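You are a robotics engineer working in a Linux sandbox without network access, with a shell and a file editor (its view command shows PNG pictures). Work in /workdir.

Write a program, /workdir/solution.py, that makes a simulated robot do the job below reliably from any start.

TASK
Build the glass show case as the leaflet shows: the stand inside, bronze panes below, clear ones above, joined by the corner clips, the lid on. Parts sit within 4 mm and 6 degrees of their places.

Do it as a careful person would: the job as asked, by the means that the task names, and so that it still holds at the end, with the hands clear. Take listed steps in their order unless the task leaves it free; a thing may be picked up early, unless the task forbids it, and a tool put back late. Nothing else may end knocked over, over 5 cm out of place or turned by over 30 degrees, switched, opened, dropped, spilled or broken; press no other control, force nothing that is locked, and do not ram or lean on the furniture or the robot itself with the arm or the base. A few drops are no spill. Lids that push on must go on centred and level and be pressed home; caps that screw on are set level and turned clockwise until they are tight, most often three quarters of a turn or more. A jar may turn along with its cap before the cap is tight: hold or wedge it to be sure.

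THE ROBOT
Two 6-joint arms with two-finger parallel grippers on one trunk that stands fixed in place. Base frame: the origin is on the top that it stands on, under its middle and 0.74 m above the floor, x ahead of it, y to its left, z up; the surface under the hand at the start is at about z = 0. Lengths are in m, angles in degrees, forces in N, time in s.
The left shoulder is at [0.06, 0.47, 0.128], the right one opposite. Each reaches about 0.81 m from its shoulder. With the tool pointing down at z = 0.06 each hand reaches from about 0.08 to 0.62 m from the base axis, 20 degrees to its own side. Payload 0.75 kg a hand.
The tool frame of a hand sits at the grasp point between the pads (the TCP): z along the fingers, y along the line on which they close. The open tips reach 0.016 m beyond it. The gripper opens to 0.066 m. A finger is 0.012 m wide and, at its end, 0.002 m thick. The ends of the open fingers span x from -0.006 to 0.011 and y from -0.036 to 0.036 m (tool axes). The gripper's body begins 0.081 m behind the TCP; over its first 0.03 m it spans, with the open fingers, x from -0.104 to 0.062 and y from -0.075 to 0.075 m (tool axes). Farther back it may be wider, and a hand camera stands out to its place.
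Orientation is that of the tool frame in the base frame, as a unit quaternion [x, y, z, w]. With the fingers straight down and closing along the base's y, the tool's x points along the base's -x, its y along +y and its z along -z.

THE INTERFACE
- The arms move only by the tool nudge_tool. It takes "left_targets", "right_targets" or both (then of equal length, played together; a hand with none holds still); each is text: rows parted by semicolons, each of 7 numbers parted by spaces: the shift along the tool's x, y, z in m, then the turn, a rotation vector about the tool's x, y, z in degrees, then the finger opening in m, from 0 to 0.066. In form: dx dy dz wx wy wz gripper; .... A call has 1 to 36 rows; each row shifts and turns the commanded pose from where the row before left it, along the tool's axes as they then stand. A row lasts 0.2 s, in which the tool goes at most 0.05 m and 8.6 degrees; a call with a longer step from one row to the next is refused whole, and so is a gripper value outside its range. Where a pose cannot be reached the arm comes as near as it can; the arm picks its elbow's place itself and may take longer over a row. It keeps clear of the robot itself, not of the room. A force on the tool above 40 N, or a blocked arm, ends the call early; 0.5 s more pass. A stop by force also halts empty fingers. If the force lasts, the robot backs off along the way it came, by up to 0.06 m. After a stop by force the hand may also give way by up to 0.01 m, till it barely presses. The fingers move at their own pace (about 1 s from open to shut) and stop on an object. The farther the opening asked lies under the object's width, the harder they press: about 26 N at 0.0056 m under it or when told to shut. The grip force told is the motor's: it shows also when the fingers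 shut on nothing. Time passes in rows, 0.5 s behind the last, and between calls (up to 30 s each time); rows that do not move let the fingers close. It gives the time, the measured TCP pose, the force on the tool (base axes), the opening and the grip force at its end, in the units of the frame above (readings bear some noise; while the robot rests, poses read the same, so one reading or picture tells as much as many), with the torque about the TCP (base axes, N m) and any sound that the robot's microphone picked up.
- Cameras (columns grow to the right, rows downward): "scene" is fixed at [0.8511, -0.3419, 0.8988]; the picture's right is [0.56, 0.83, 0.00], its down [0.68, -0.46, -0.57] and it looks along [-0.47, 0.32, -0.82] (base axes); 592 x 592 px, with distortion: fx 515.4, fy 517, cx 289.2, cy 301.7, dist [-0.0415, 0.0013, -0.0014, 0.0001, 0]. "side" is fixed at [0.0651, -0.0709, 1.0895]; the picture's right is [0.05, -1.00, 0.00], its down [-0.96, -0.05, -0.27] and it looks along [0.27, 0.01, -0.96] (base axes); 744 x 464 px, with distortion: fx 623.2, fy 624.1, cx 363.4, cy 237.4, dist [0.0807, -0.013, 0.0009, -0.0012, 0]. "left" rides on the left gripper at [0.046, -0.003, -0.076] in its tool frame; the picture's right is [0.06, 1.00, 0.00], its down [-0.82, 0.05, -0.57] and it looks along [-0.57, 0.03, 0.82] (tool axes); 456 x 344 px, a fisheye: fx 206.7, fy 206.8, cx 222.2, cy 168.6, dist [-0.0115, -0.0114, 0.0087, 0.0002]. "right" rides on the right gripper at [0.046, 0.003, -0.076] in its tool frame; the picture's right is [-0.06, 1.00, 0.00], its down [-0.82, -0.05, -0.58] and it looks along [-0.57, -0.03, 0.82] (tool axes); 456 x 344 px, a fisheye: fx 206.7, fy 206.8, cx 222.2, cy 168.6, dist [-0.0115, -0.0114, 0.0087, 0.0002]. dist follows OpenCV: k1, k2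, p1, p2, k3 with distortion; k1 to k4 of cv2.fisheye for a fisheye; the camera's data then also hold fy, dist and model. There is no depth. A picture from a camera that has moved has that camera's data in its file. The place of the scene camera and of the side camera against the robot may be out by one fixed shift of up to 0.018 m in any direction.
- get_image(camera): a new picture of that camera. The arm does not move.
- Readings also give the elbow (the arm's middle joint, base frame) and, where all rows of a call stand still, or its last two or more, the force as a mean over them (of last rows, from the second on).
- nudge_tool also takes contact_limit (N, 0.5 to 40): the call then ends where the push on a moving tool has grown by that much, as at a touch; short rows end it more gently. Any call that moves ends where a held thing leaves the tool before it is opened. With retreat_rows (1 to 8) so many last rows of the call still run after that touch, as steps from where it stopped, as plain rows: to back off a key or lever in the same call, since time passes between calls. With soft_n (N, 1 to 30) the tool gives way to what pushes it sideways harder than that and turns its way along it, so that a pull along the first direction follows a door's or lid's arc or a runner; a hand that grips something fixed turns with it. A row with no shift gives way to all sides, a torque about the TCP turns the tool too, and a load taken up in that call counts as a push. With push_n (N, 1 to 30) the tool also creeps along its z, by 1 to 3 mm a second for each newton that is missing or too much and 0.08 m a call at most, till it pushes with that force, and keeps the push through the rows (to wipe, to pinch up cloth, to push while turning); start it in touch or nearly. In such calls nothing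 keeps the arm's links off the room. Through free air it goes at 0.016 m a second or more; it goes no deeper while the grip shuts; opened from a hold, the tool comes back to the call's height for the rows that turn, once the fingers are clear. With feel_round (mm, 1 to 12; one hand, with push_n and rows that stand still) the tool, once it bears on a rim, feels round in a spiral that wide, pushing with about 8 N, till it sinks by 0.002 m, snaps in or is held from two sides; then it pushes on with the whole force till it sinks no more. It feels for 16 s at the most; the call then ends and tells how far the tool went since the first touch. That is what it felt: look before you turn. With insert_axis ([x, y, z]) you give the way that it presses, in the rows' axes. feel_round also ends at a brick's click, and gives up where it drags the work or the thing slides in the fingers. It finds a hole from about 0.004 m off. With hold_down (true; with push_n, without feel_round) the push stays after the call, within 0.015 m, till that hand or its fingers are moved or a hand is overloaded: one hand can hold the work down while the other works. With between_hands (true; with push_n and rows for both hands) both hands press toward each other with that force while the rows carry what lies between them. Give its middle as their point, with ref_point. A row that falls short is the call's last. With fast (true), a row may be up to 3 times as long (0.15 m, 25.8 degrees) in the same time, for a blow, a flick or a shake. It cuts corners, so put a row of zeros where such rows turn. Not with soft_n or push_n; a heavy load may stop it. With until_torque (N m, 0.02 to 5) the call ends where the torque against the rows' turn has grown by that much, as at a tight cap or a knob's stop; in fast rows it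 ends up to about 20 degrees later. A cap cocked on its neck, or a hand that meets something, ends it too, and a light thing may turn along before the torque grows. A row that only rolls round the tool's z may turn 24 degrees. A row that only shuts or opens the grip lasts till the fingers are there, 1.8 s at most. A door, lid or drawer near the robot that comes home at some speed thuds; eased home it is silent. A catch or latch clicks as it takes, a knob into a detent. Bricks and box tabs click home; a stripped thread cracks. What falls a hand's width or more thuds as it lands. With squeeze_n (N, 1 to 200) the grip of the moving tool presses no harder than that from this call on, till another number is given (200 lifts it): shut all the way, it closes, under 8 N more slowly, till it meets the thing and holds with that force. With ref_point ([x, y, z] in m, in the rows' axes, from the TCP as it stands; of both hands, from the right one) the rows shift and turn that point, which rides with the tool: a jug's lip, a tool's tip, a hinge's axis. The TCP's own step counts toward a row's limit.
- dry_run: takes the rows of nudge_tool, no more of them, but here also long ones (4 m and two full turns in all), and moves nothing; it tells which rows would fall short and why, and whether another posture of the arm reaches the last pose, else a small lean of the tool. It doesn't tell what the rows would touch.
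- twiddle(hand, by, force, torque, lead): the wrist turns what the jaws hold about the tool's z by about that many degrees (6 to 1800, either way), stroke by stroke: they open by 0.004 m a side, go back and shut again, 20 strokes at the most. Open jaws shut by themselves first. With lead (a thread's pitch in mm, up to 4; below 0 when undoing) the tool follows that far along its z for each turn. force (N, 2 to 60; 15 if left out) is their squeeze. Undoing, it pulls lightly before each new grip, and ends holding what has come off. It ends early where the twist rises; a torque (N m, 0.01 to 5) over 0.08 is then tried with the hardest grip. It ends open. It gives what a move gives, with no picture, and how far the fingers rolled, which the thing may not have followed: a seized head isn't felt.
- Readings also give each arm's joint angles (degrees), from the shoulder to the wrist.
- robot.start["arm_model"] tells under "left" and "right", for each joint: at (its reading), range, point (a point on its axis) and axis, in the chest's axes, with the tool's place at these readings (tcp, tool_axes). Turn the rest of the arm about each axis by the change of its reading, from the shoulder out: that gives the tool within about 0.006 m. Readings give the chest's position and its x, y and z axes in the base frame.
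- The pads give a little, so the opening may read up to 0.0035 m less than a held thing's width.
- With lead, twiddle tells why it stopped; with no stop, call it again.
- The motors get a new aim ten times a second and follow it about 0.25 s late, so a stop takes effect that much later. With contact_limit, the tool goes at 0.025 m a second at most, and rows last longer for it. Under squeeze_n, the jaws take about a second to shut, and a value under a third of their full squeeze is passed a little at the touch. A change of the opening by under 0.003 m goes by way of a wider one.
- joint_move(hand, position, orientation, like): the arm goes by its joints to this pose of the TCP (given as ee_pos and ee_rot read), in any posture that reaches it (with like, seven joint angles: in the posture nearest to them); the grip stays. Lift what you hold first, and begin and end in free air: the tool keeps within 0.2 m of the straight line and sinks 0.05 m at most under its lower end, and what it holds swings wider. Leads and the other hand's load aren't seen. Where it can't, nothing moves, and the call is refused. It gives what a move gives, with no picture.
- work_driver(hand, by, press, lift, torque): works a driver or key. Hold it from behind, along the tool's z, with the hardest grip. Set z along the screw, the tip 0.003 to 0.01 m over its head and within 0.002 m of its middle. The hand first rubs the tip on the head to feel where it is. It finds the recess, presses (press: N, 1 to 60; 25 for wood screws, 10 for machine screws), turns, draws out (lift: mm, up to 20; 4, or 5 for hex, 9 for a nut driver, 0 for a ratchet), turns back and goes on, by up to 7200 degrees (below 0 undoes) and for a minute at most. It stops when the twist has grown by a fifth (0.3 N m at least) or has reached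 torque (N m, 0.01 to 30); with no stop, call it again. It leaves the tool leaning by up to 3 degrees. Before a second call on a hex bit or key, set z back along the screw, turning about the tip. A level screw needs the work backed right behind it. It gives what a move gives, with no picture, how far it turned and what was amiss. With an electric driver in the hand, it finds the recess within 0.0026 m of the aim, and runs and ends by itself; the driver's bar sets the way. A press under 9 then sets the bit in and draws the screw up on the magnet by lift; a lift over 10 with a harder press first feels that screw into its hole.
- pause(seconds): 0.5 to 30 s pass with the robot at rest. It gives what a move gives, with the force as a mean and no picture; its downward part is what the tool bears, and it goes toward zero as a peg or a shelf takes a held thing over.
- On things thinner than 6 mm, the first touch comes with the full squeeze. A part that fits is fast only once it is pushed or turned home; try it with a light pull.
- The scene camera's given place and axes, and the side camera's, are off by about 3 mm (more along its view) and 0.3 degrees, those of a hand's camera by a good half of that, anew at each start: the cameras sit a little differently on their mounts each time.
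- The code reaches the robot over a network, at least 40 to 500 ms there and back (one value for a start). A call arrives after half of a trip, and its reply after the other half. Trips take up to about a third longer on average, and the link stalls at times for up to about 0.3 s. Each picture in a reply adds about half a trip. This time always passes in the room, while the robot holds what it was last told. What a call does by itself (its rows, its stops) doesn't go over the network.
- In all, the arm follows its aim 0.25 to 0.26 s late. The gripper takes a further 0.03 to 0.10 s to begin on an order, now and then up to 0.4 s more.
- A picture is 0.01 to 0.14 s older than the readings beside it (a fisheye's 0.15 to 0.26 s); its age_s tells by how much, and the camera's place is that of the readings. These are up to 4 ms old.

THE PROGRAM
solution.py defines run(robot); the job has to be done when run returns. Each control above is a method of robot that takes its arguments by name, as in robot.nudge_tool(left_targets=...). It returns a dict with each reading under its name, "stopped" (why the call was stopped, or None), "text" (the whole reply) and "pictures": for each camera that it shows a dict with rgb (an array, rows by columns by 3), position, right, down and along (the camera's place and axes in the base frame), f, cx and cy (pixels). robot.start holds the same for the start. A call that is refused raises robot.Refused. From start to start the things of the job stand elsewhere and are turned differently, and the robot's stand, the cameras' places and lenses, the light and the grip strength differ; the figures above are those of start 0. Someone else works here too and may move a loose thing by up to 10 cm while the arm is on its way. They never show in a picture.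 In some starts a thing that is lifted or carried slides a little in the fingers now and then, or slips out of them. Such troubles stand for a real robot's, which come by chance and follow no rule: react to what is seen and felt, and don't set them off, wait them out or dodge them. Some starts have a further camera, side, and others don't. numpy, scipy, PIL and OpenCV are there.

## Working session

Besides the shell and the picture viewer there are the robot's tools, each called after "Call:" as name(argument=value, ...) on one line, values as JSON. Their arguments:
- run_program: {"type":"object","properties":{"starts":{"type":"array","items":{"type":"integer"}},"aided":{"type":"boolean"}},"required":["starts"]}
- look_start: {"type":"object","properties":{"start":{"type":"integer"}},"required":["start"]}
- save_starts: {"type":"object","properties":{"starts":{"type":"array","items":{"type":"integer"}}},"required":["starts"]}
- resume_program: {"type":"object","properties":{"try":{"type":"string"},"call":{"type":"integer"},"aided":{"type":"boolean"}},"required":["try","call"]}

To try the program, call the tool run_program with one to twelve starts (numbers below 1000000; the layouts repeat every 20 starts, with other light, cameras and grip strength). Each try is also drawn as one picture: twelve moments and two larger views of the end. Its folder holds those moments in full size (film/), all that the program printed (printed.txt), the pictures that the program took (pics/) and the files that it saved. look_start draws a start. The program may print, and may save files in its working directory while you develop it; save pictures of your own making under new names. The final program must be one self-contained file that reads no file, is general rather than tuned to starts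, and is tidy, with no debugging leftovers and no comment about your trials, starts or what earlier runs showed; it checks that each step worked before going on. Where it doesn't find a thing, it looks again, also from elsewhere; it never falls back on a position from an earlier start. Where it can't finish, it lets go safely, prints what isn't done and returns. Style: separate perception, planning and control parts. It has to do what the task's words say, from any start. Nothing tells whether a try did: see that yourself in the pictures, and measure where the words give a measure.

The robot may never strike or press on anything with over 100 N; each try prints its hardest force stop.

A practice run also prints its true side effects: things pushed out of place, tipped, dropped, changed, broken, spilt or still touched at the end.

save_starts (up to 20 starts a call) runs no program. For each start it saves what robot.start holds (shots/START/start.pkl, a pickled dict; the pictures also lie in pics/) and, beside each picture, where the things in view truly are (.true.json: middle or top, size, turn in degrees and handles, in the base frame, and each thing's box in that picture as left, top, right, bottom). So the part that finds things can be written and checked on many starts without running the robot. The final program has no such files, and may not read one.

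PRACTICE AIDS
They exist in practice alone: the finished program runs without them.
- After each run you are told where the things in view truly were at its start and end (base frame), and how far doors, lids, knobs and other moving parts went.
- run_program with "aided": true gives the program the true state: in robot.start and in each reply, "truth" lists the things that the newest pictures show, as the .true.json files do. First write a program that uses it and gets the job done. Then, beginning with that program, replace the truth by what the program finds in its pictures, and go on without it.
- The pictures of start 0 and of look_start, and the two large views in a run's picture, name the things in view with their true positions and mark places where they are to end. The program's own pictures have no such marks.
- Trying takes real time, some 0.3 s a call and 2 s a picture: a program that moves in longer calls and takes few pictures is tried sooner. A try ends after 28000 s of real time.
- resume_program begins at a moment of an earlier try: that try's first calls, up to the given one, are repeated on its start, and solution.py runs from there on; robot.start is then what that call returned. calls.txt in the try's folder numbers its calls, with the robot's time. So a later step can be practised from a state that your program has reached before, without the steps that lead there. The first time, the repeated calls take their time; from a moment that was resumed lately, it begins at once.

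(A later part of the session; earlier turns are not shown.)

View /workdir/v/a.png

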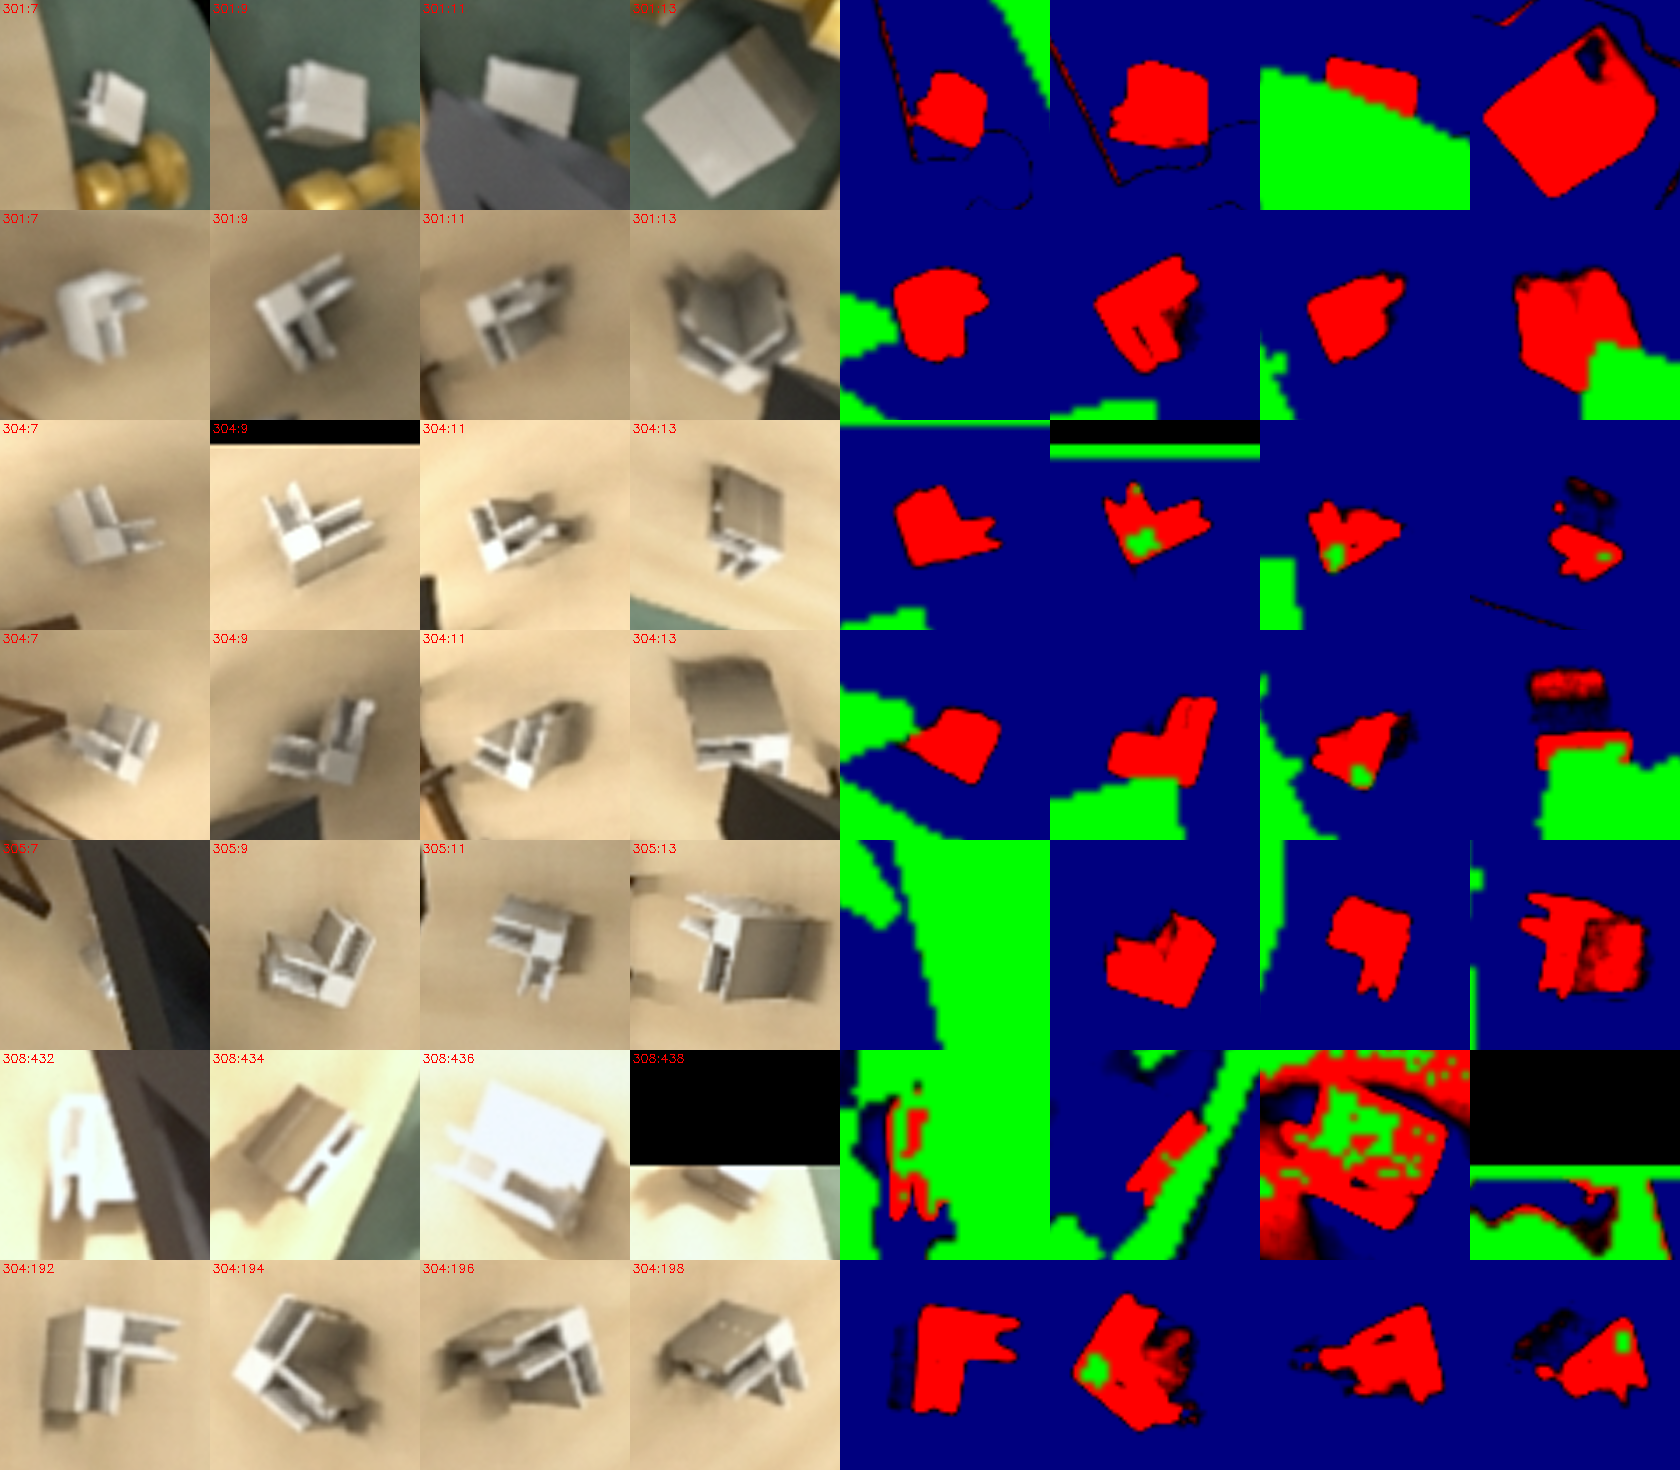

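```bash
cd /workdir; ls; wc -l src/*.py; cat src/10_geometry.py src/20_robot.py
```

```text
dev
pics
runs
shots
solution.py
src
start0
v
   169 src/10_geometry.py
   158 src/20_robot.py
   279 src/30_tracker.py
   265 src/40_shapes.py
   242 src/50_world.py
   212 src/55_search.py
   122 src/60_planning.py
   207 src/65_choices.py
   239 src/70_control.py
   334 src/80_job.py
  2227 total
"""Builds the glass show case: stand, bronze panes, corner clips, clear panes, lid.

All planning is done in the case frame: its origin lies on the table under the plinth's middle,
its x runs along the racks, its y toward the bronze rack, its z up.
"""
import collections
import contextlib
import functools
import itertools

import cv2
import numpy as np
from scipy.ndimage import maximum_filter1d
from scipy.optimize import linear_sum_assignment, linprog
from scipy.sparse.csgraph import dijkstra
from scipy.spatial import ConvexHull
from scipy.spatial.transform import Rotation

# ======================================================================================
# Geometry
# ======================================================================================

MM = 1e-3
DEG = np.pi / 180
EX, EY, EZ = np.eye(3)


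def rot(axis, angle):
    """Rotation matrix about a unit axis."""
    x, y, z = axis
    cross = np.array([[0, -z, y], [z, 0, -x], [-y, x, 0]], float)
    return np.eye(3) + np.sin(angle) * cross + (1 - np.cos(angle)) * cross @ cross


def frame(rotation=None, position=None):
    pose = np.eye(4)
    if rotation is not None:
        pose[:3, :3] = rotation
    if position is not None:
        pose[:3, 3] = position
    return pose


def shift(x, y, z):
    return frame(None, (x, y, z))


def turn(axis, angle):
    return frame(rot(axis, angle))


def inverse(pose):
    return frame(pose[:3, :3].T, -pose[:3, :3].T @ pose[:3, 3])


def motion(step):
    """Pose from a shift and a rotation vector."""
    angle = np.sqrt(step[3:] @ step[3:])
    return frame(rot(step[3:] / angle, angle) if angle > 1e-12 else None, step[:3])


def motion_of(pose):
    return np.r_[pose[:3, 3], Rotation.from_matrix(pose[:3, :3]).as_rotvec()]


def apply(pose, points):
    return np.asarray(points) @ pose[:3, :3].T + pose[:3, 3]


def nudged(pose, step):
    """The pose shifted and turned about its own origin, along the outer frame's axes."""
    return frame(motion(step)[:3, :3] @ pose[:3, :3], pose[:3, 3] + step[:3])


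def offset(pose, goal):
    """The step by which nudged() takes a pose to a goal."""
    return np.r_[goal[:3, 3] - pose[:3, 3], Rotation.from_matrix(goal[:3, :3] @ pose[:3, :3].T).as_rotvec()]


def raised(pose, height):
    return shift(0, 0, height) @ pose


def about(point, pose):
    """The same turn, made about a point."""
    return shift(*point) @ pose @ shift(*-np.asarray(point))


def swing(points):
    """For each point, the matrix that gives its travel from a small shift and turn about the origin."""
    turning = np.cross(np.eye(3), np.asarray(points)[:, None]).transpose(0, 2, 1)
    return np.concatenate([np.broadcast_to(np.eye(3), turning.shape), turning], 2)


def mm_deg(*values):
    """Three lengths and three angles, in metres and radians."""
    return np.array(values) * np.repeat([MM, DEG], 3)


def unit(vectors):
    vectors = np.asarray(vectors, float)
    return vectors / (np.linalg.norm(vectors, axis=-1, keepdims=True) + 1e-12)


def corners(*spans):
    return np.array(list(itertools.product(*spans)), float)


def ring(radius, height, count=12):
    angles = np.arange(count) * 2 * np.pi / count
    return np.c_[radius * np.cos(angles), radius * np.sin(angles), np.full(count, height)]


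class Body:
    """A union of convex pieces, each kept as its corner points and its bounding planes."""

    def __init__(self, points, planes, counts):
        self.points, self.planes, self.counts = points, planes, counts
        self.first_points, self.first_planes = (np.cumsum(counts, 0) - counts).T

    def at(self, pose):
        normals = self.planes[:, :3] @ pose[:3, :3].T
        levels = self.planes[:, 3:] - normals @ pose[:3, 3:]
        return Body(apply(pose, self.points), np.concatenate([normals, levels], 1), self.counts)

    def gaps(self, other):
        """Lower bounds of the distances between the pieces of two bodies; below zero where they overlap."""
        return np.maximum(self.beyond_faces(other), other.beyond_faces(self).T)

    def beyond_faces(self, other):
        nearest = np.minimum.reduceat(self.planes[:, :3] @ other.points.T, other.first_points, axis=1)
        return np.maximum.reduceat(nearest + self.planes[:, 3:], self.first_planes, axis=0)

    def hides(self, eye, points, grown=0.0):
        """Which lines of sight from the eye pass through the body before they reach their points."""
        start = self.planes[:, :3] @ eye + self.planes[:, 3] - grown
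        rate = (points - eye) @ self.planes[:, :3].T + 1e-13
        hit = -start / rate
        enter = np.maximum.reduceat(np.where(rate < 0, hit, 0), self.first_planes, axis=1)
        leave = np.minimum.reduceat(np.where(rate > 0, hit, 1), self.first_planes, axis=1)
        return (np.maximum(enter, 0) < np.minimum(leave, 1)).any(1)


def union(bodies):
    return Body(*(np.concatenate([getattr(body, name) for body in bodies]) for name in ("points", "planes", "counts")))


def hull(points_mm):
    points = np.asarray(points_mm, float) * MM
    planes = np.unique(ConvexHull(points).equations.round(7), axis=0)
    return Body(points, planes, np.array([[len(points), len(planes)]]))


def box(xs, ys, zs):
    return hull(corners(xs, ys, zs))


def block(xs, ys, zs):
    """A box with further planes that touch its upper edges, so that the gaps to slanting things are told more exactly."""
    plain = box(xs, ys, zs)
    normals = np.array([rot(EZ, k * np.pi / 2) @ rot(EY, -slant * DEG) @ EX for k in range(4) for slant in (10, 22, 35, 50, 68)])
    planes = np.r_[plain.planes, np.c_[normals, -(normals @ plain.points.T).max(1)]]
    return Body(plain.points, planes, np.array([[8, len(planes)]]))


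def cylinder(radius, low, high, count=12):
    return hull(np.r_[ring(radius, low, count), ring(radius, high, count)])


# ======================================================================================
# The robot: kinematics, outline and calibration
# ======================================================================================

SIDES = ("left", "right")
WIDE_OPEN = 0.066
PAD = np.array([2.7, 0, 11]) * MM


class Arm:
    """One arm's kinematics in the base frame, as its motors read them."""

    AXES = (EZ, EY, EY, EZ, EY, EZ)
    LEVERS = np.array([(0, 0, 0), (0, 0, 0), (0.05955, 0, 0.3), (0, 0, 0.3), (0, 0, 0), (0, 0, 0)])
    HAND = 0.1998
    LOW = np.radians([-175, -104, 13, -175, -105, -175])
    HIGH = np.radians([175, 70, 178, 175, 126, 175])
    MASSES = ((1, 0.8, (0.042, 0, 0.21)), (2, 0.75, (0, 0, 0.165)), (5, 0.9, (-0.008, 0, 0.09)))

    def __init__(self, side, start):
        self.side = side
        self.shoulder = np.round(start["chest position"], 3) + start["arm_model"][side]["point"][1]
        self.signs = np.array([-1, 1, 1, -1, 1, -1]) if side == "left" else np.ones(6)

    def links(self, joints):
        """The frames behind the six joints, and the tool's."""
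        poses = [frame(None, self.shoulder)]
        for axis, angle, lever in zip(self.AXES, joints, self.LEVERS):
            poses.append(poses[-1] @ frame(rot(axis, angle), lever))
        return np.array(poses[1:] + [poses[-1] @ shift(0, 0, self.HAND)])

    def tool(self, joints):
        return self.links(joints)[-1]

    def axes(self, links):
        return np.einsum("nij,nj->ni", links[:6, :3, :3], self.AXES)

    def jacobian(self, joints):
        links = self.links(joints)
        axes = self.axes(links)
        return np.r_[np.cross(axes, links[6, :3, 3] - links[:6, :3, 3]).T, axes.T]

    def weight(self, joints):
        """The torque of the arm's own weight on each joint."""
        links = self.links(joints)
        axes, torque = self.axes(links), np.zeros(6)
        for link, mass, centre in self.MASSES:
            lever = (apply(links[link], centre) - links[:6, :3, 3]) * (np.arange(6) <= link)[:, None]
            torque += 9.81 * mass * (axes[:, 1] * lever[:, 0] - axes[:, 0] * lever[:, 1])
        return torque

    def solve(self, pose):
        """The joints (elbow up, wrist bent forward) for a tool pose, or None if it is out of reach."""
        wrist = pose[:3, 3] - pose[:3, 2] * self.HAND - self.shoulder
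        upper, fore = np.linalg.norm(self.LEVERS[2:4], axis=1)
        kink = np.arctan2(self.LEVERS[2, 0], self.LEVERS[2, 2])
        cosine = (wrist @ wrist - upper ** 2 - fore ** 2) / (2 * upper * fore)
        if abs(cosine) >= 1:
            return None
        bend = np.arccos(cosine)
        waist = np.arctan2(wrist[1], wrist[0])
        lean = np.arctan2(np.hypot(*wrist[:2]), wrist[2]) - np.arctan2(fore * np.sin(bend), upper + fore * cosine)
        rest = (rot(EZ, waist) @ rot(EY, lean + bend)).T @ pose[:3, :3]
        joints = np.array([waist, lean - kink, bend + kink, np.arctan2(rest[1, 2], rest[0, 2]),
                           np.arccos(np.clip(rest[2, 2], -1, 1)), np.arctan2(rest[2, 1], -rest[2, 0])])
        return joints if (joints > self.LOW).all() and (joints < self.HIGH).all() else None

    def read(self, reply):
        """The joints that agree best with both the read angles and the read tool pose."""
        joints = np.radians(np.delete(reply[self.side + "_joint angles"], 2)) * self.signs
        pose = frame(Rotation.from_quat(reply[self.side + "_ee_rot"]).as_matrix(), reply[self.side + "_ee_pos"])
        trust = 1 / np.repeat([0.08 * MM, 0.06 * DEG], 3)
        rows = np.r_[self.jacobian(joints) * trust[:, None], np.eye(6) / (0.04 * DEG)]
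        misses = np.r_[offset(self.tool(joints), pose) * trust, np.zeros(6)]
        return joints + np.linalg.lstsq(rows, misses, rcond=None)[0]


FINGER = union([
    hull([(x, y, 16.5) for x in (-2, 8) for y in (0, 2.3)] + [(x, y, -47) for x in (-24.5, 21) for y in (5, 29)]),
    hull([(x, y, z) for x, z in ((24, -43), (31, -47), (31, -57), (24, -81), (-30, -81), (-25, -47)) for y in (3, 31)])])
RAIL = box((-36, 30), (-75, 75), (-135, -79))
FRONT = union([RAIL, box((-106, -30), (-30, 30), (-150, -77)), box((30, 64), (-20, 20), (-110, -62))])
PALM = union([FRONT, box((-40, 40), (-40, 40), (-225, -135))])
TRUNK = cylinder(40, 0, 900, 8)
TURRET = cylinder(85, -128, 35, 8)
FEET = union([cylinder(68, 0, 70)] + [piece.at(shift(0, side * 0.47, 0)) for side in (1, -1) for piece in (
    cylinder(122, 0, 20).at(shift(0.03, 0, 0)), box((-170, 130), (-75, 75), (0, 165)))])
LIMBS = ((1, box((-35, 75), (-45, 45), (0, 330))), (2, box((-30, 30), (-42, 42), (0, 205))),
         (3, box((-24, 24), (-40, 40), (-95, 0))))


@functools.lru_cache(maxsize=None)
def fingers(width_mm):
    """Each finger's blade and root, in the tool frame."""
    return union([FINGER.at(np.diag([1.0, side, 1, 1]) @ shift(0, width_mm * MM / 2, 0)) for side in (1, -1)])


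def outline(links, width):
    """The moving body of an arm."""
    hand = union([fingers(round(width / MM)), PALM]).at(links[6])
    return union([hand] + [limb.at(links[index]) for index, limb in LIMBS])


class Calibration:
    """Where an arm truly is, in the case frame, when its motors read given angles.

    The unknowns are the pose of its foot, each joint's offset and give under weight, and its camera's seat.
    """

    SPREAD = np.r_[12 * MM, 12 * MM, 5 * MM, np.array([0.5, 0.5, 0.8]) * DEG, np.full(6, 2 * DEG),
                   np.array([0.01, 0.3, 0.3, 2, 2, 2]) * DEG, np.full(3, 1.7 * MM), np.full(3, 0.17 * DEG)]
    SEATS = {"left": motion(np.array([46.47, -2.71, -76.25, -489.7, -461.4, 1458.9]) * MM),
             "right": motion(np.array([46.45, 2.79, -76.64, -468.8, -497.9, 1574.3]) * MM)}

    def __init__(self, arm, base):
        self.arm, self.rough_base = arm, base
        self.x, self.covariance = np.zeros(len(self.SPREAD)), np.eye(len(self.SPREAD))

    def terms(self, x=None):
        return ((self.x if x is None else x) * self.SPREAD).reshape(4, 6)

    def base(self, x=None):
        return self.rough_base @ motion(self.terms(x)[0])

    def bend(self, joints, x=None):
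        _, offsets, give, _ = self.terms(x)
        return offsets + give * self.arm.weight(joints)

    def links(self, joints, x=None):
        return self.base(x) @ self.arm.links(joints + self.bend(joints, x))

    def tool(self, joints, x=None):
        return self.links(joints, x)[-1]

    def seat(self, x=None):
        return self.SEATS[self.arm.side] @ motion(self.terms(x)[3])

    def camera(self, joints, x=None):
        return self.tool(joints, x) @ self.seat(x)

    def solve(self, tool):
        """The joint readings at which the tool truly has this pose, or None."""
        true = self.arm.solve(inverse(self.base()) @ tool)
        return None if true is None else true - self.bend(true - self.terms()[1])

    def expect(self, predict, noise):
        """A pose predicted from the unknowns, its spread, and the gain that turns a fit of it into a lesson."""
        pose = predict(self.x)
        slopes = np.stack([motion_of(inverse(pose) @ predict(self.x + step)) / 0.01
                           for step in 0.01 * np.eye(len(self.x))], 1)
        spread = np.linalg.cholesky(slopes @ self.covariance @ slopes.T + np.diag(noise ** 2))
        return pose, spread, self.covariance @ slopes.T @ np.linalg.inv(spread).T

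    def learn(self, gain, fit):
        self.x = self.x + gain @ fit.x
        self.covariance = self.covariance - gain @ (np.eye(6) - fit.covariance) @ gain.T
```

```bash
cd /workdir; cat src/30_tracker.py
```

```text
# ======================================================================================
# Perception: pictures, and fitting edge models to them
# ======================================================================================

WHITE, GREY, TAN, GREEN, BROWN, BRASS, AMBER, AQUA = np.array(
    [(0.08, 0.06), (0.17, 0.07), (0.44, 0.18), (0.01, 0.45), (0.45, -0.05), (1.1, 0.75), (0.9, 0.12), (-0.2, 0.8)])
TINT_AXES = np.array([(1, -1.25), (0, 2.5), (-1, -1.25)], np.float32)


def tints(colours):
    """How warm and how green colours are, whatever the light and shade."""
    return np.log(colours + 10) @ TINT_AXES


def white_balance(picture):
    """The gains on red, green and blue that give a camera's tan board and green table their usual tints."""
    colours = cv2.blur(np.asarray(picture["rgb"])[..., :3].astype(np.float32), (3, 3))[::2, ::2].reshape(-1, 3)
    found, edges = tints(colours[colours.max(1) < 240]), np.arange(-0.255, 0.26, 0.01)
    tan, green = (cv2.GaussianBlur(np.histogram2d(*(found - tint).T, [edges, edges])[0], (0, 0), 2.5) for tint in (TAN, GREEN))
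    casts = corners(edges[:-1] + 0.005, edges[:-1] + 0.005)
    scores = np.log(tan + 0.2).ravel() + np.log(green + 0.2).ravel() - ((casts / (0.2, 0.1)) ** 2).sum(1) / 2
    return np.exp(-casts[scores.argmax()] @ np.linalg.pinv(TINT_AXES)).astype(np.float32)


def cue(tint=WHITE, leaving=0.0, brighter=0.0, anyhow=0.0):
    """What marks an edge on the way outward: the colour leaves a tint, gets brighter, or changes anyhow."""
    return np.r_[tint, leaving, brighter, anyhow]


ANY, BRIGHTER = cue(anyhow=1), cue(brighter=1)


class View:
    """One picture, with its lens, the camera's pose in the case frame and what blocks its sight."""

    def __init__(self, picture, gains=None):
        self.gains = white_balance(picture) if gains is None else gains
        self.rgb = (np.asarray(picture["rgb"])[..., :3] + np.float32(10)) * self.gains - 10
        self.smooth = cv2.GaussianBlur(self.rgb, (0, 0), 0.6)
        self.size = np.array(self.rgb.shape[1::-1])
        self.focal = np.array([picture["f"], picture.get("fy", picture["f"])], float)
        self.centre = np.array([picture["cx"], picture["cy"]], float)
        self.dist = np.r_[np.asarray(picture.get("dist", []), float), np.zeros(5)]
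        self.fisheye = picture.get("model") == "fisheye"
        left, _, right = np.linalg.svd(np.array([picture["right"], picture["down"], picture["along"]], float).T)
        self.read_pose = frame(left @ right, picture["position"])
        self.pose, self.spread, self.located = self.read_pose, None, False
        self.hand = self.blockers = None

    def project(self, points, pose=None):
        pose = self.pose if pose is None else pose
        local = (points - pose[:3, 3]) @ pose[:3, :3]
        k = self.dist
        if self.fisheye:
            radius = np.hypot(local[..., 0], local[..., 1]) + 1e-12
            angle = np.arctan2(radius, local[..., 2])
            a2 = np.minimum(angle ** 2, 1.5)
            bent = angle * (1 + a2 * (k[0] + a2 * (k[1] + a2 * (k[2] + a2 * k[3]))))
            flat = local[..., :2] * (bent / radius)[..., None]
        else:
            x, y = np.moveaxis(local[..., :2] / np.maximum(local[..., 2:], 1e-3), -1, 0)
            r2 = np.minimum(x * x + y * y, 1.5)
            gain = 1 + r2 * (k[0] + r2 * (k[1] + r2 * k[4]))
            flat = np.stack([x * gain + 2 * k[2] * x * y + k[3] * (r2 + 2 * x * x),
                             y * gain + 2 * k[3] * x * y + k[2] * (r2 + 2 * y * y)], -1)
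        return flat * self.focal + self.centre

    def rays(self, pixels):
        """Unit lines of sight through pixels, in the case frame."""
        flat = (np.asarray(pixels, float) - self.centre) / self.focal
        bent = np.linalg.norm(flat, axis=-1) + 1e-12
        k, true = self.dist, bent
        for _ in range(5):
            a2 = np.minimum(true ** 2, 1.5)
            higher = k[2] + a2 * k[3] if self.fisheye else k[4]
            true = bent / (1 + a2 * (k[0] + a2 * (k[1] + a2 * higher)))
        angle = true if self.fisheye else np.arctan(true)
        local = np.concatenate([flat * (np.sin(angle) / bent)[..., None], np.cos(angle)[..., None]], -1)
        return local @ self.pose[:3, :3].T

    def inside(self, pixels, margin=4):
        good = ((pixels >= margin) & (pixels <= self.size - 1 - margin)).all(-1)
        if self.fisheye:
            good &= np.linalg.norm(pixels - self.centre, axis=-1) < 0.49 * self.size[0] - margin
        return good

    def sees(self, points, hiders=None, pose=None):
        """Which points are in the picture and hidden neither by the robot nor by the hiders."""
        pose = self.pose if pose is None else pose
        good = self.inside(self.project(points, pose))
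        if self.blockers is not None:
            good[good] = ~self.blockers.hides(np.zeros(3), apply(inverse(pose), points[good]), 1.2 * MM)
        if hiders is not None:
            good[good] = ~hiders.hides(pose[:3, 3], points[good], -0.35 * MM)
        return good

    def doubt(self, spread, distance):
        """By how many pixels things at that distance may be off, for a spread of the camera's pose."""
        return self.focal[0] * np.sqrt((spread[:3] ** 2).sum() / distance ** 2 + (spread[3:] ** 2).sum())

    def eye(self, camera, pose, spacing=3.5):
        return Eye(apply(inverse(pose), camera[:3, 3]), spacing / self.focal[0])

    def information(self, camera, shape, pose, hiders):
        """How well a picture from that camera pose would fix a shape's pose, along the shape's own axes."""
        eye = self.eye(camera, pose, 7)
        marks = shape.marks(eye)
        marks = marks[self.sees(apply(pose, marks.points), hiders, camera)]
        sight = marks.points - eye.point
        across = unit(np.cross(marks.tangents, sight)) * self.focal[0] / np.linalg.norm(sight, axis=1, keepdims=True)
        rows = np.einsum("ni,nij->nj", across, swing(marks.points))
        return 0.4 * (rows.T * marks.weights) @ rows

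    def colours(self, pixels, image=None):
        image = self.smooth if image is None else image
        flat = np.asarray(pixels, np.float32).reshape(-1, 2)
        count = len(flat)
        grid = np.zeros((count // 1000 + 1, 1000, 2), np.float32)
        grid.reshape(-1, 2)[:count] = flat
        values = cv2.remap(image, grid, None, cv2.INTER_LINEAR, borderMode=cv2.BORDER_REPLICATE)
        return values.reshape(-1, *image.shape[2:])[:count].reshape(*np.shape(pixels)[:-1], *image.shape[2:])


class Marks:
    """Points on a shape's edges, each with the change of colour expected on crossing it outward."""

    def __init__(self, points, tangents, outward, contrast, weights):
        count = len(points)
        self.points, self.tangents, self.outward = (np.broadcast_to(v, (count, 3)) for v in (points, tangents, outward))
        self.contrast, self.weights = np.broadcast_to(contrast, (count, len(ANY))), np.broadcast_to(weights, count)

    def fields(self):
        return self.points, self.tangents, self.outward, self.contrast, self.weights

    def __getitem__(self, chosen):
        return Marks(*(field[chosen] for field in self.fields()))

    def __add__(self, other):
        return Marks(*map(np.concatenate, zip(self.fields(), other.fields())))


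class Eye:
    """A camera's place in a shape's frame; it lays marks on edges, evenly spread as it sees them."""

    def __init__(self, point, spacing):
        self.point, self.spacing = point, spacing

    def lines(self, ends, outward=EZ, contrast=ANY, weights=1.0):
        ends = np.reshape(ends, (-1, 2, 3))
        sight = ends - self.point
        swept = np.arccos(np.clip(unit(sight).prod(1).sum(1), -1, 1))
        counts = np.rint(swept / self.spacing).astype(int)
        line = np.repeat(np.arange(len(ends)), counts)
        angle = (np.arange(len(line)) - (np.cumsum(counts) - counts)[line] + 0.5) / counts[line] * swept[line]
        shares = np.linalg.norm(sight, axis=2)[line, ::-1] * np.sin(np.c_[swept[line] - angle, angle])
        marks = Marks(ends[:, 0], unit(ends[:, 1] - ends[:, 0]), outward, contrast, weights)[line]
        marks.points = np.einsum("ne,nei->ni", shares, ends[line]) / shares.sum(1, keepdims=True)
        return marks

    def circle(self, radius, height, contrast=ANY, weight=1.0):
        count = 2 * np.pi * radius / np.linalg.norm(self.point - height * EZ) / self.spacing
        points = ring(radius, height, int(np.clip(count, 8, 80)))
        outward = unit(points * (1, 1, 0))
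        return Marks(points, np.cross(EZ, outward), outward, contrast, weight)

    def outline(self, marks, body):
        """Those of the marks that have the body on one side and the background on the other."""
        sight = marks.points - self.point
        across = unit(np.cross(marks.tangents, sight))
        one, other = (body.hides(self.point, self.point + 3 * (sight + side * 0.45 * MM * across)) for side in (1, -1))
        marks.outward = across * np.where(one, -1, 1)[:, None]
        return marks[one != other]


class Probe:
    """The edges found in a picture across one shape's marks."""

    PEAKS = 4

    def __init__(self, view, camera, shape, pose, hiders, reach):
        self.view = view
        marks = shape.marks(view.eye(camera, pose))
        marks = marks[view.sees(apply(pose, marks.points), hiders, camera)]
        self.points, self.weights = marks.points, marks.weights
        self.pixels, along, out = (view.project(apply(pose, marks.points + 0.1 * MM * step), camera)
                                   for step in (0, marks.tangents, marks.outward))
        along = unit(along - self.pixels)
        normals = along[:, ::-1] * (1, -1)
        self.normals = normals * np.where(((out - self.pixels) * normals).sum(1) < 0, -1, 1)[:, None]
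        self.offsets, self.strengths = self.find_edges(along, marks.contrast, reach)

    def find_edges(self, along, contrast, reach):
        steps = np.arange(-reach - 2, reach + 3)
        line = self.pixels[:, None] + steps[:, None] * self.normals[:, None]
        profile = sum(self.view.colours(line + side * along[:, None]) for side in (-1.3, 0, 1.3)) / 3
        strangeness = np.linalg.norm(tints(profile) - contrast[:, None, :2], axis=-1)
        slope = (profile[:, 2:] - profile[:, :-2]) / 2
        light = np.exp(np.log((profile[:, 2:] + profile[:, :-2]) / 2 + 10).mean(-1))
        by_tint = (strangeness[:, 2:] - strangeness[:, :-2]) / 2 * light ** 2 / maximum_filter1d(light, 7)
        changes = np.stack([by_tint, slope.mean(-1), np.sqrt((slope ** 2).mean(-1))], -1)
        response = (changes * contrast[:, None, 2:]).sum(-1) * self.view.inside(line[:, 1:-1], 2)
        before, middle, after = response[:, :-2], response[:, 1:-1], response[:, 2:]
        level = np.where((middle > before) & (middle >= after) & (middle > 0), middle / (light[:, 1:-1] + 20), 0)
        places = steps[2:-2] + (before - after) / np.minimum(before - 2 * middle + after, -1e-6) / 2
        best = np.argsort(-level, axis=1)[:, :self.PEAKS + reach // 8]
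        level = np.take_along_axis(level, best, 1)
        return np.clip(np.take_along_axis(places, best, 1), -99, 99), level ** 2 / (level ** 2 + 0.045 ** 2)

    def travel(self, camera, pose):
        """How far the marks move across their edges when camera and shape take these poses."""
        return ((self.view.project(apply(pose, self.points), camera) - self.pixels) * self.normals).sum(1)


class Fit:
    """Finds the parameters x (a priori standard normal) for which shapes lie on the edges in pictures.

    layout(x) lists (view, camera pose, shape, shape's pose); hiders(x) is the body that may hide marks.
    """

    CLUTTER = 0.15
    TRUST = 0.3

    def __init__(self, layout, size, hiders, reaches=(8, 3), tries=1500, start=None):
        self.x = np.zeros(size) if start is None else np.array(start, float)
        for index, reach in enumerate(reaches):
            body = hiders(self.x)
            self.probes = [Probe(*item, body, reach) for item in layout(self.x)]
            self.offsets, self.strengths, self.weights = (
                np.concatenate([getattr(probe, name) for probe in self.probes])
                for name in ("offsets", "strengths", "weights"))
            self.slopes = np.stack([
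                np.concatenate([probe.travel(camera, pose) for probe, (_, camera, _, pose)
                                in zip(self.probes, layout(self.x + step))]) / 0.01
                for step in 0.01 * np.eye(size)], 1)
            widths = [w for w in (8.0, 4.0, 2.5) if w < reach / 3] + [1.5, 1.1, 0.8, 0.7, 0.7]
            seeds = self.seeds(tries, reach, widths[0]) if index == 0 and tries else np.zeros((1, size))
            step = self.climb(seeds, widths)
            self.misses = self.offsets - (self.slopes @ step)[:, None]
            self.x = self.x + step
        self.covariance = np.linalg.inv(self.information + np.eye(size))

    def seeds(self, tries, reach, width):
        """The most promising of many steps drawn from the prior."""
        grid = np.arange(-reach - 4, reach + 5)
        table = (self.strengths[..., None] * np.exp(-0.5 * ((self.offsets[..., None] - grid) / width) ** 2)).sum(1)
        table = (self.weights[:, None] * np.log(self.CLUTTER + np.minimum(table, 1))).astype(np.float32)
        random = np.random.default_rng(0)
        steps = random.normal(size=(tries, len(self.x))) * random.uniform(0.3, 1.4, (tries, 1))
        steps[0] = 0
        some = slice(None, None, len(table) // 400 + 1)
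        cells = np.clip(np.rint(steps @ self.slopes[some].T).astype(int) - grid[0], 0, len(grid) - 1)
        scores = table[some][np.arange(cells.shape[1]), cells].sum(1)
        return steps[np.r_[0, np.argsort(-scores)[:11]]]

    def climb(self, steps, widths):
        """Improves each step while narrowing what counts as a hit; gives the best one."""
        for width in np.repeat(widths, 2):
            misses = self.offsets - (steps @ self.slopes.T)[..., None]
            hits = self.strengths * np.exp(-0.5 * (misses / width) ** 2)
            total = hits.sum(-1)
            scores = self.TRUST * np.log(self.CLUTTER + np.minimum(total, 1)) @ self.weights
            scores -= 0.5 * ((self.x + steps) ** 2).sum(1)
            share = self.TRUST * self.weights / (self.CLUTTER + total) / width ** 2
            information = (self.slopes.T * (share * total)[:, None]) @ self.slopes
            pull = (share * (hits * misses).sum(-1)) @ self.slopes - self.x - steps
            steps = steps + np.linalg.solve(information + np.eye(len(self.x)), pull[..., None])[..., 0]
        best = scores.argmax()
        self.information, self.score = information[best], scores[best]
        return steps[best]

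    def support(self, chosen=None):
        """The share of the chosen probes' marks that lie on an edge, and the number of these marks."""
        ends = np.cumsum([len(probe.points) for probe in self.probes])
        owner = np.searchsorted(ends, np.arange(ends[-1]), side="right")
        taken = self.weights * (1 if chosen is None else np.isin(owner, chosen))
        hit = (self.strengths * np.exp(-0.5 * (self.misses / 0.9) ** 2)).max(1, initial=0)
        return (taken @ hit) / (taken.sum() + 1e-9), taken.sum()
```

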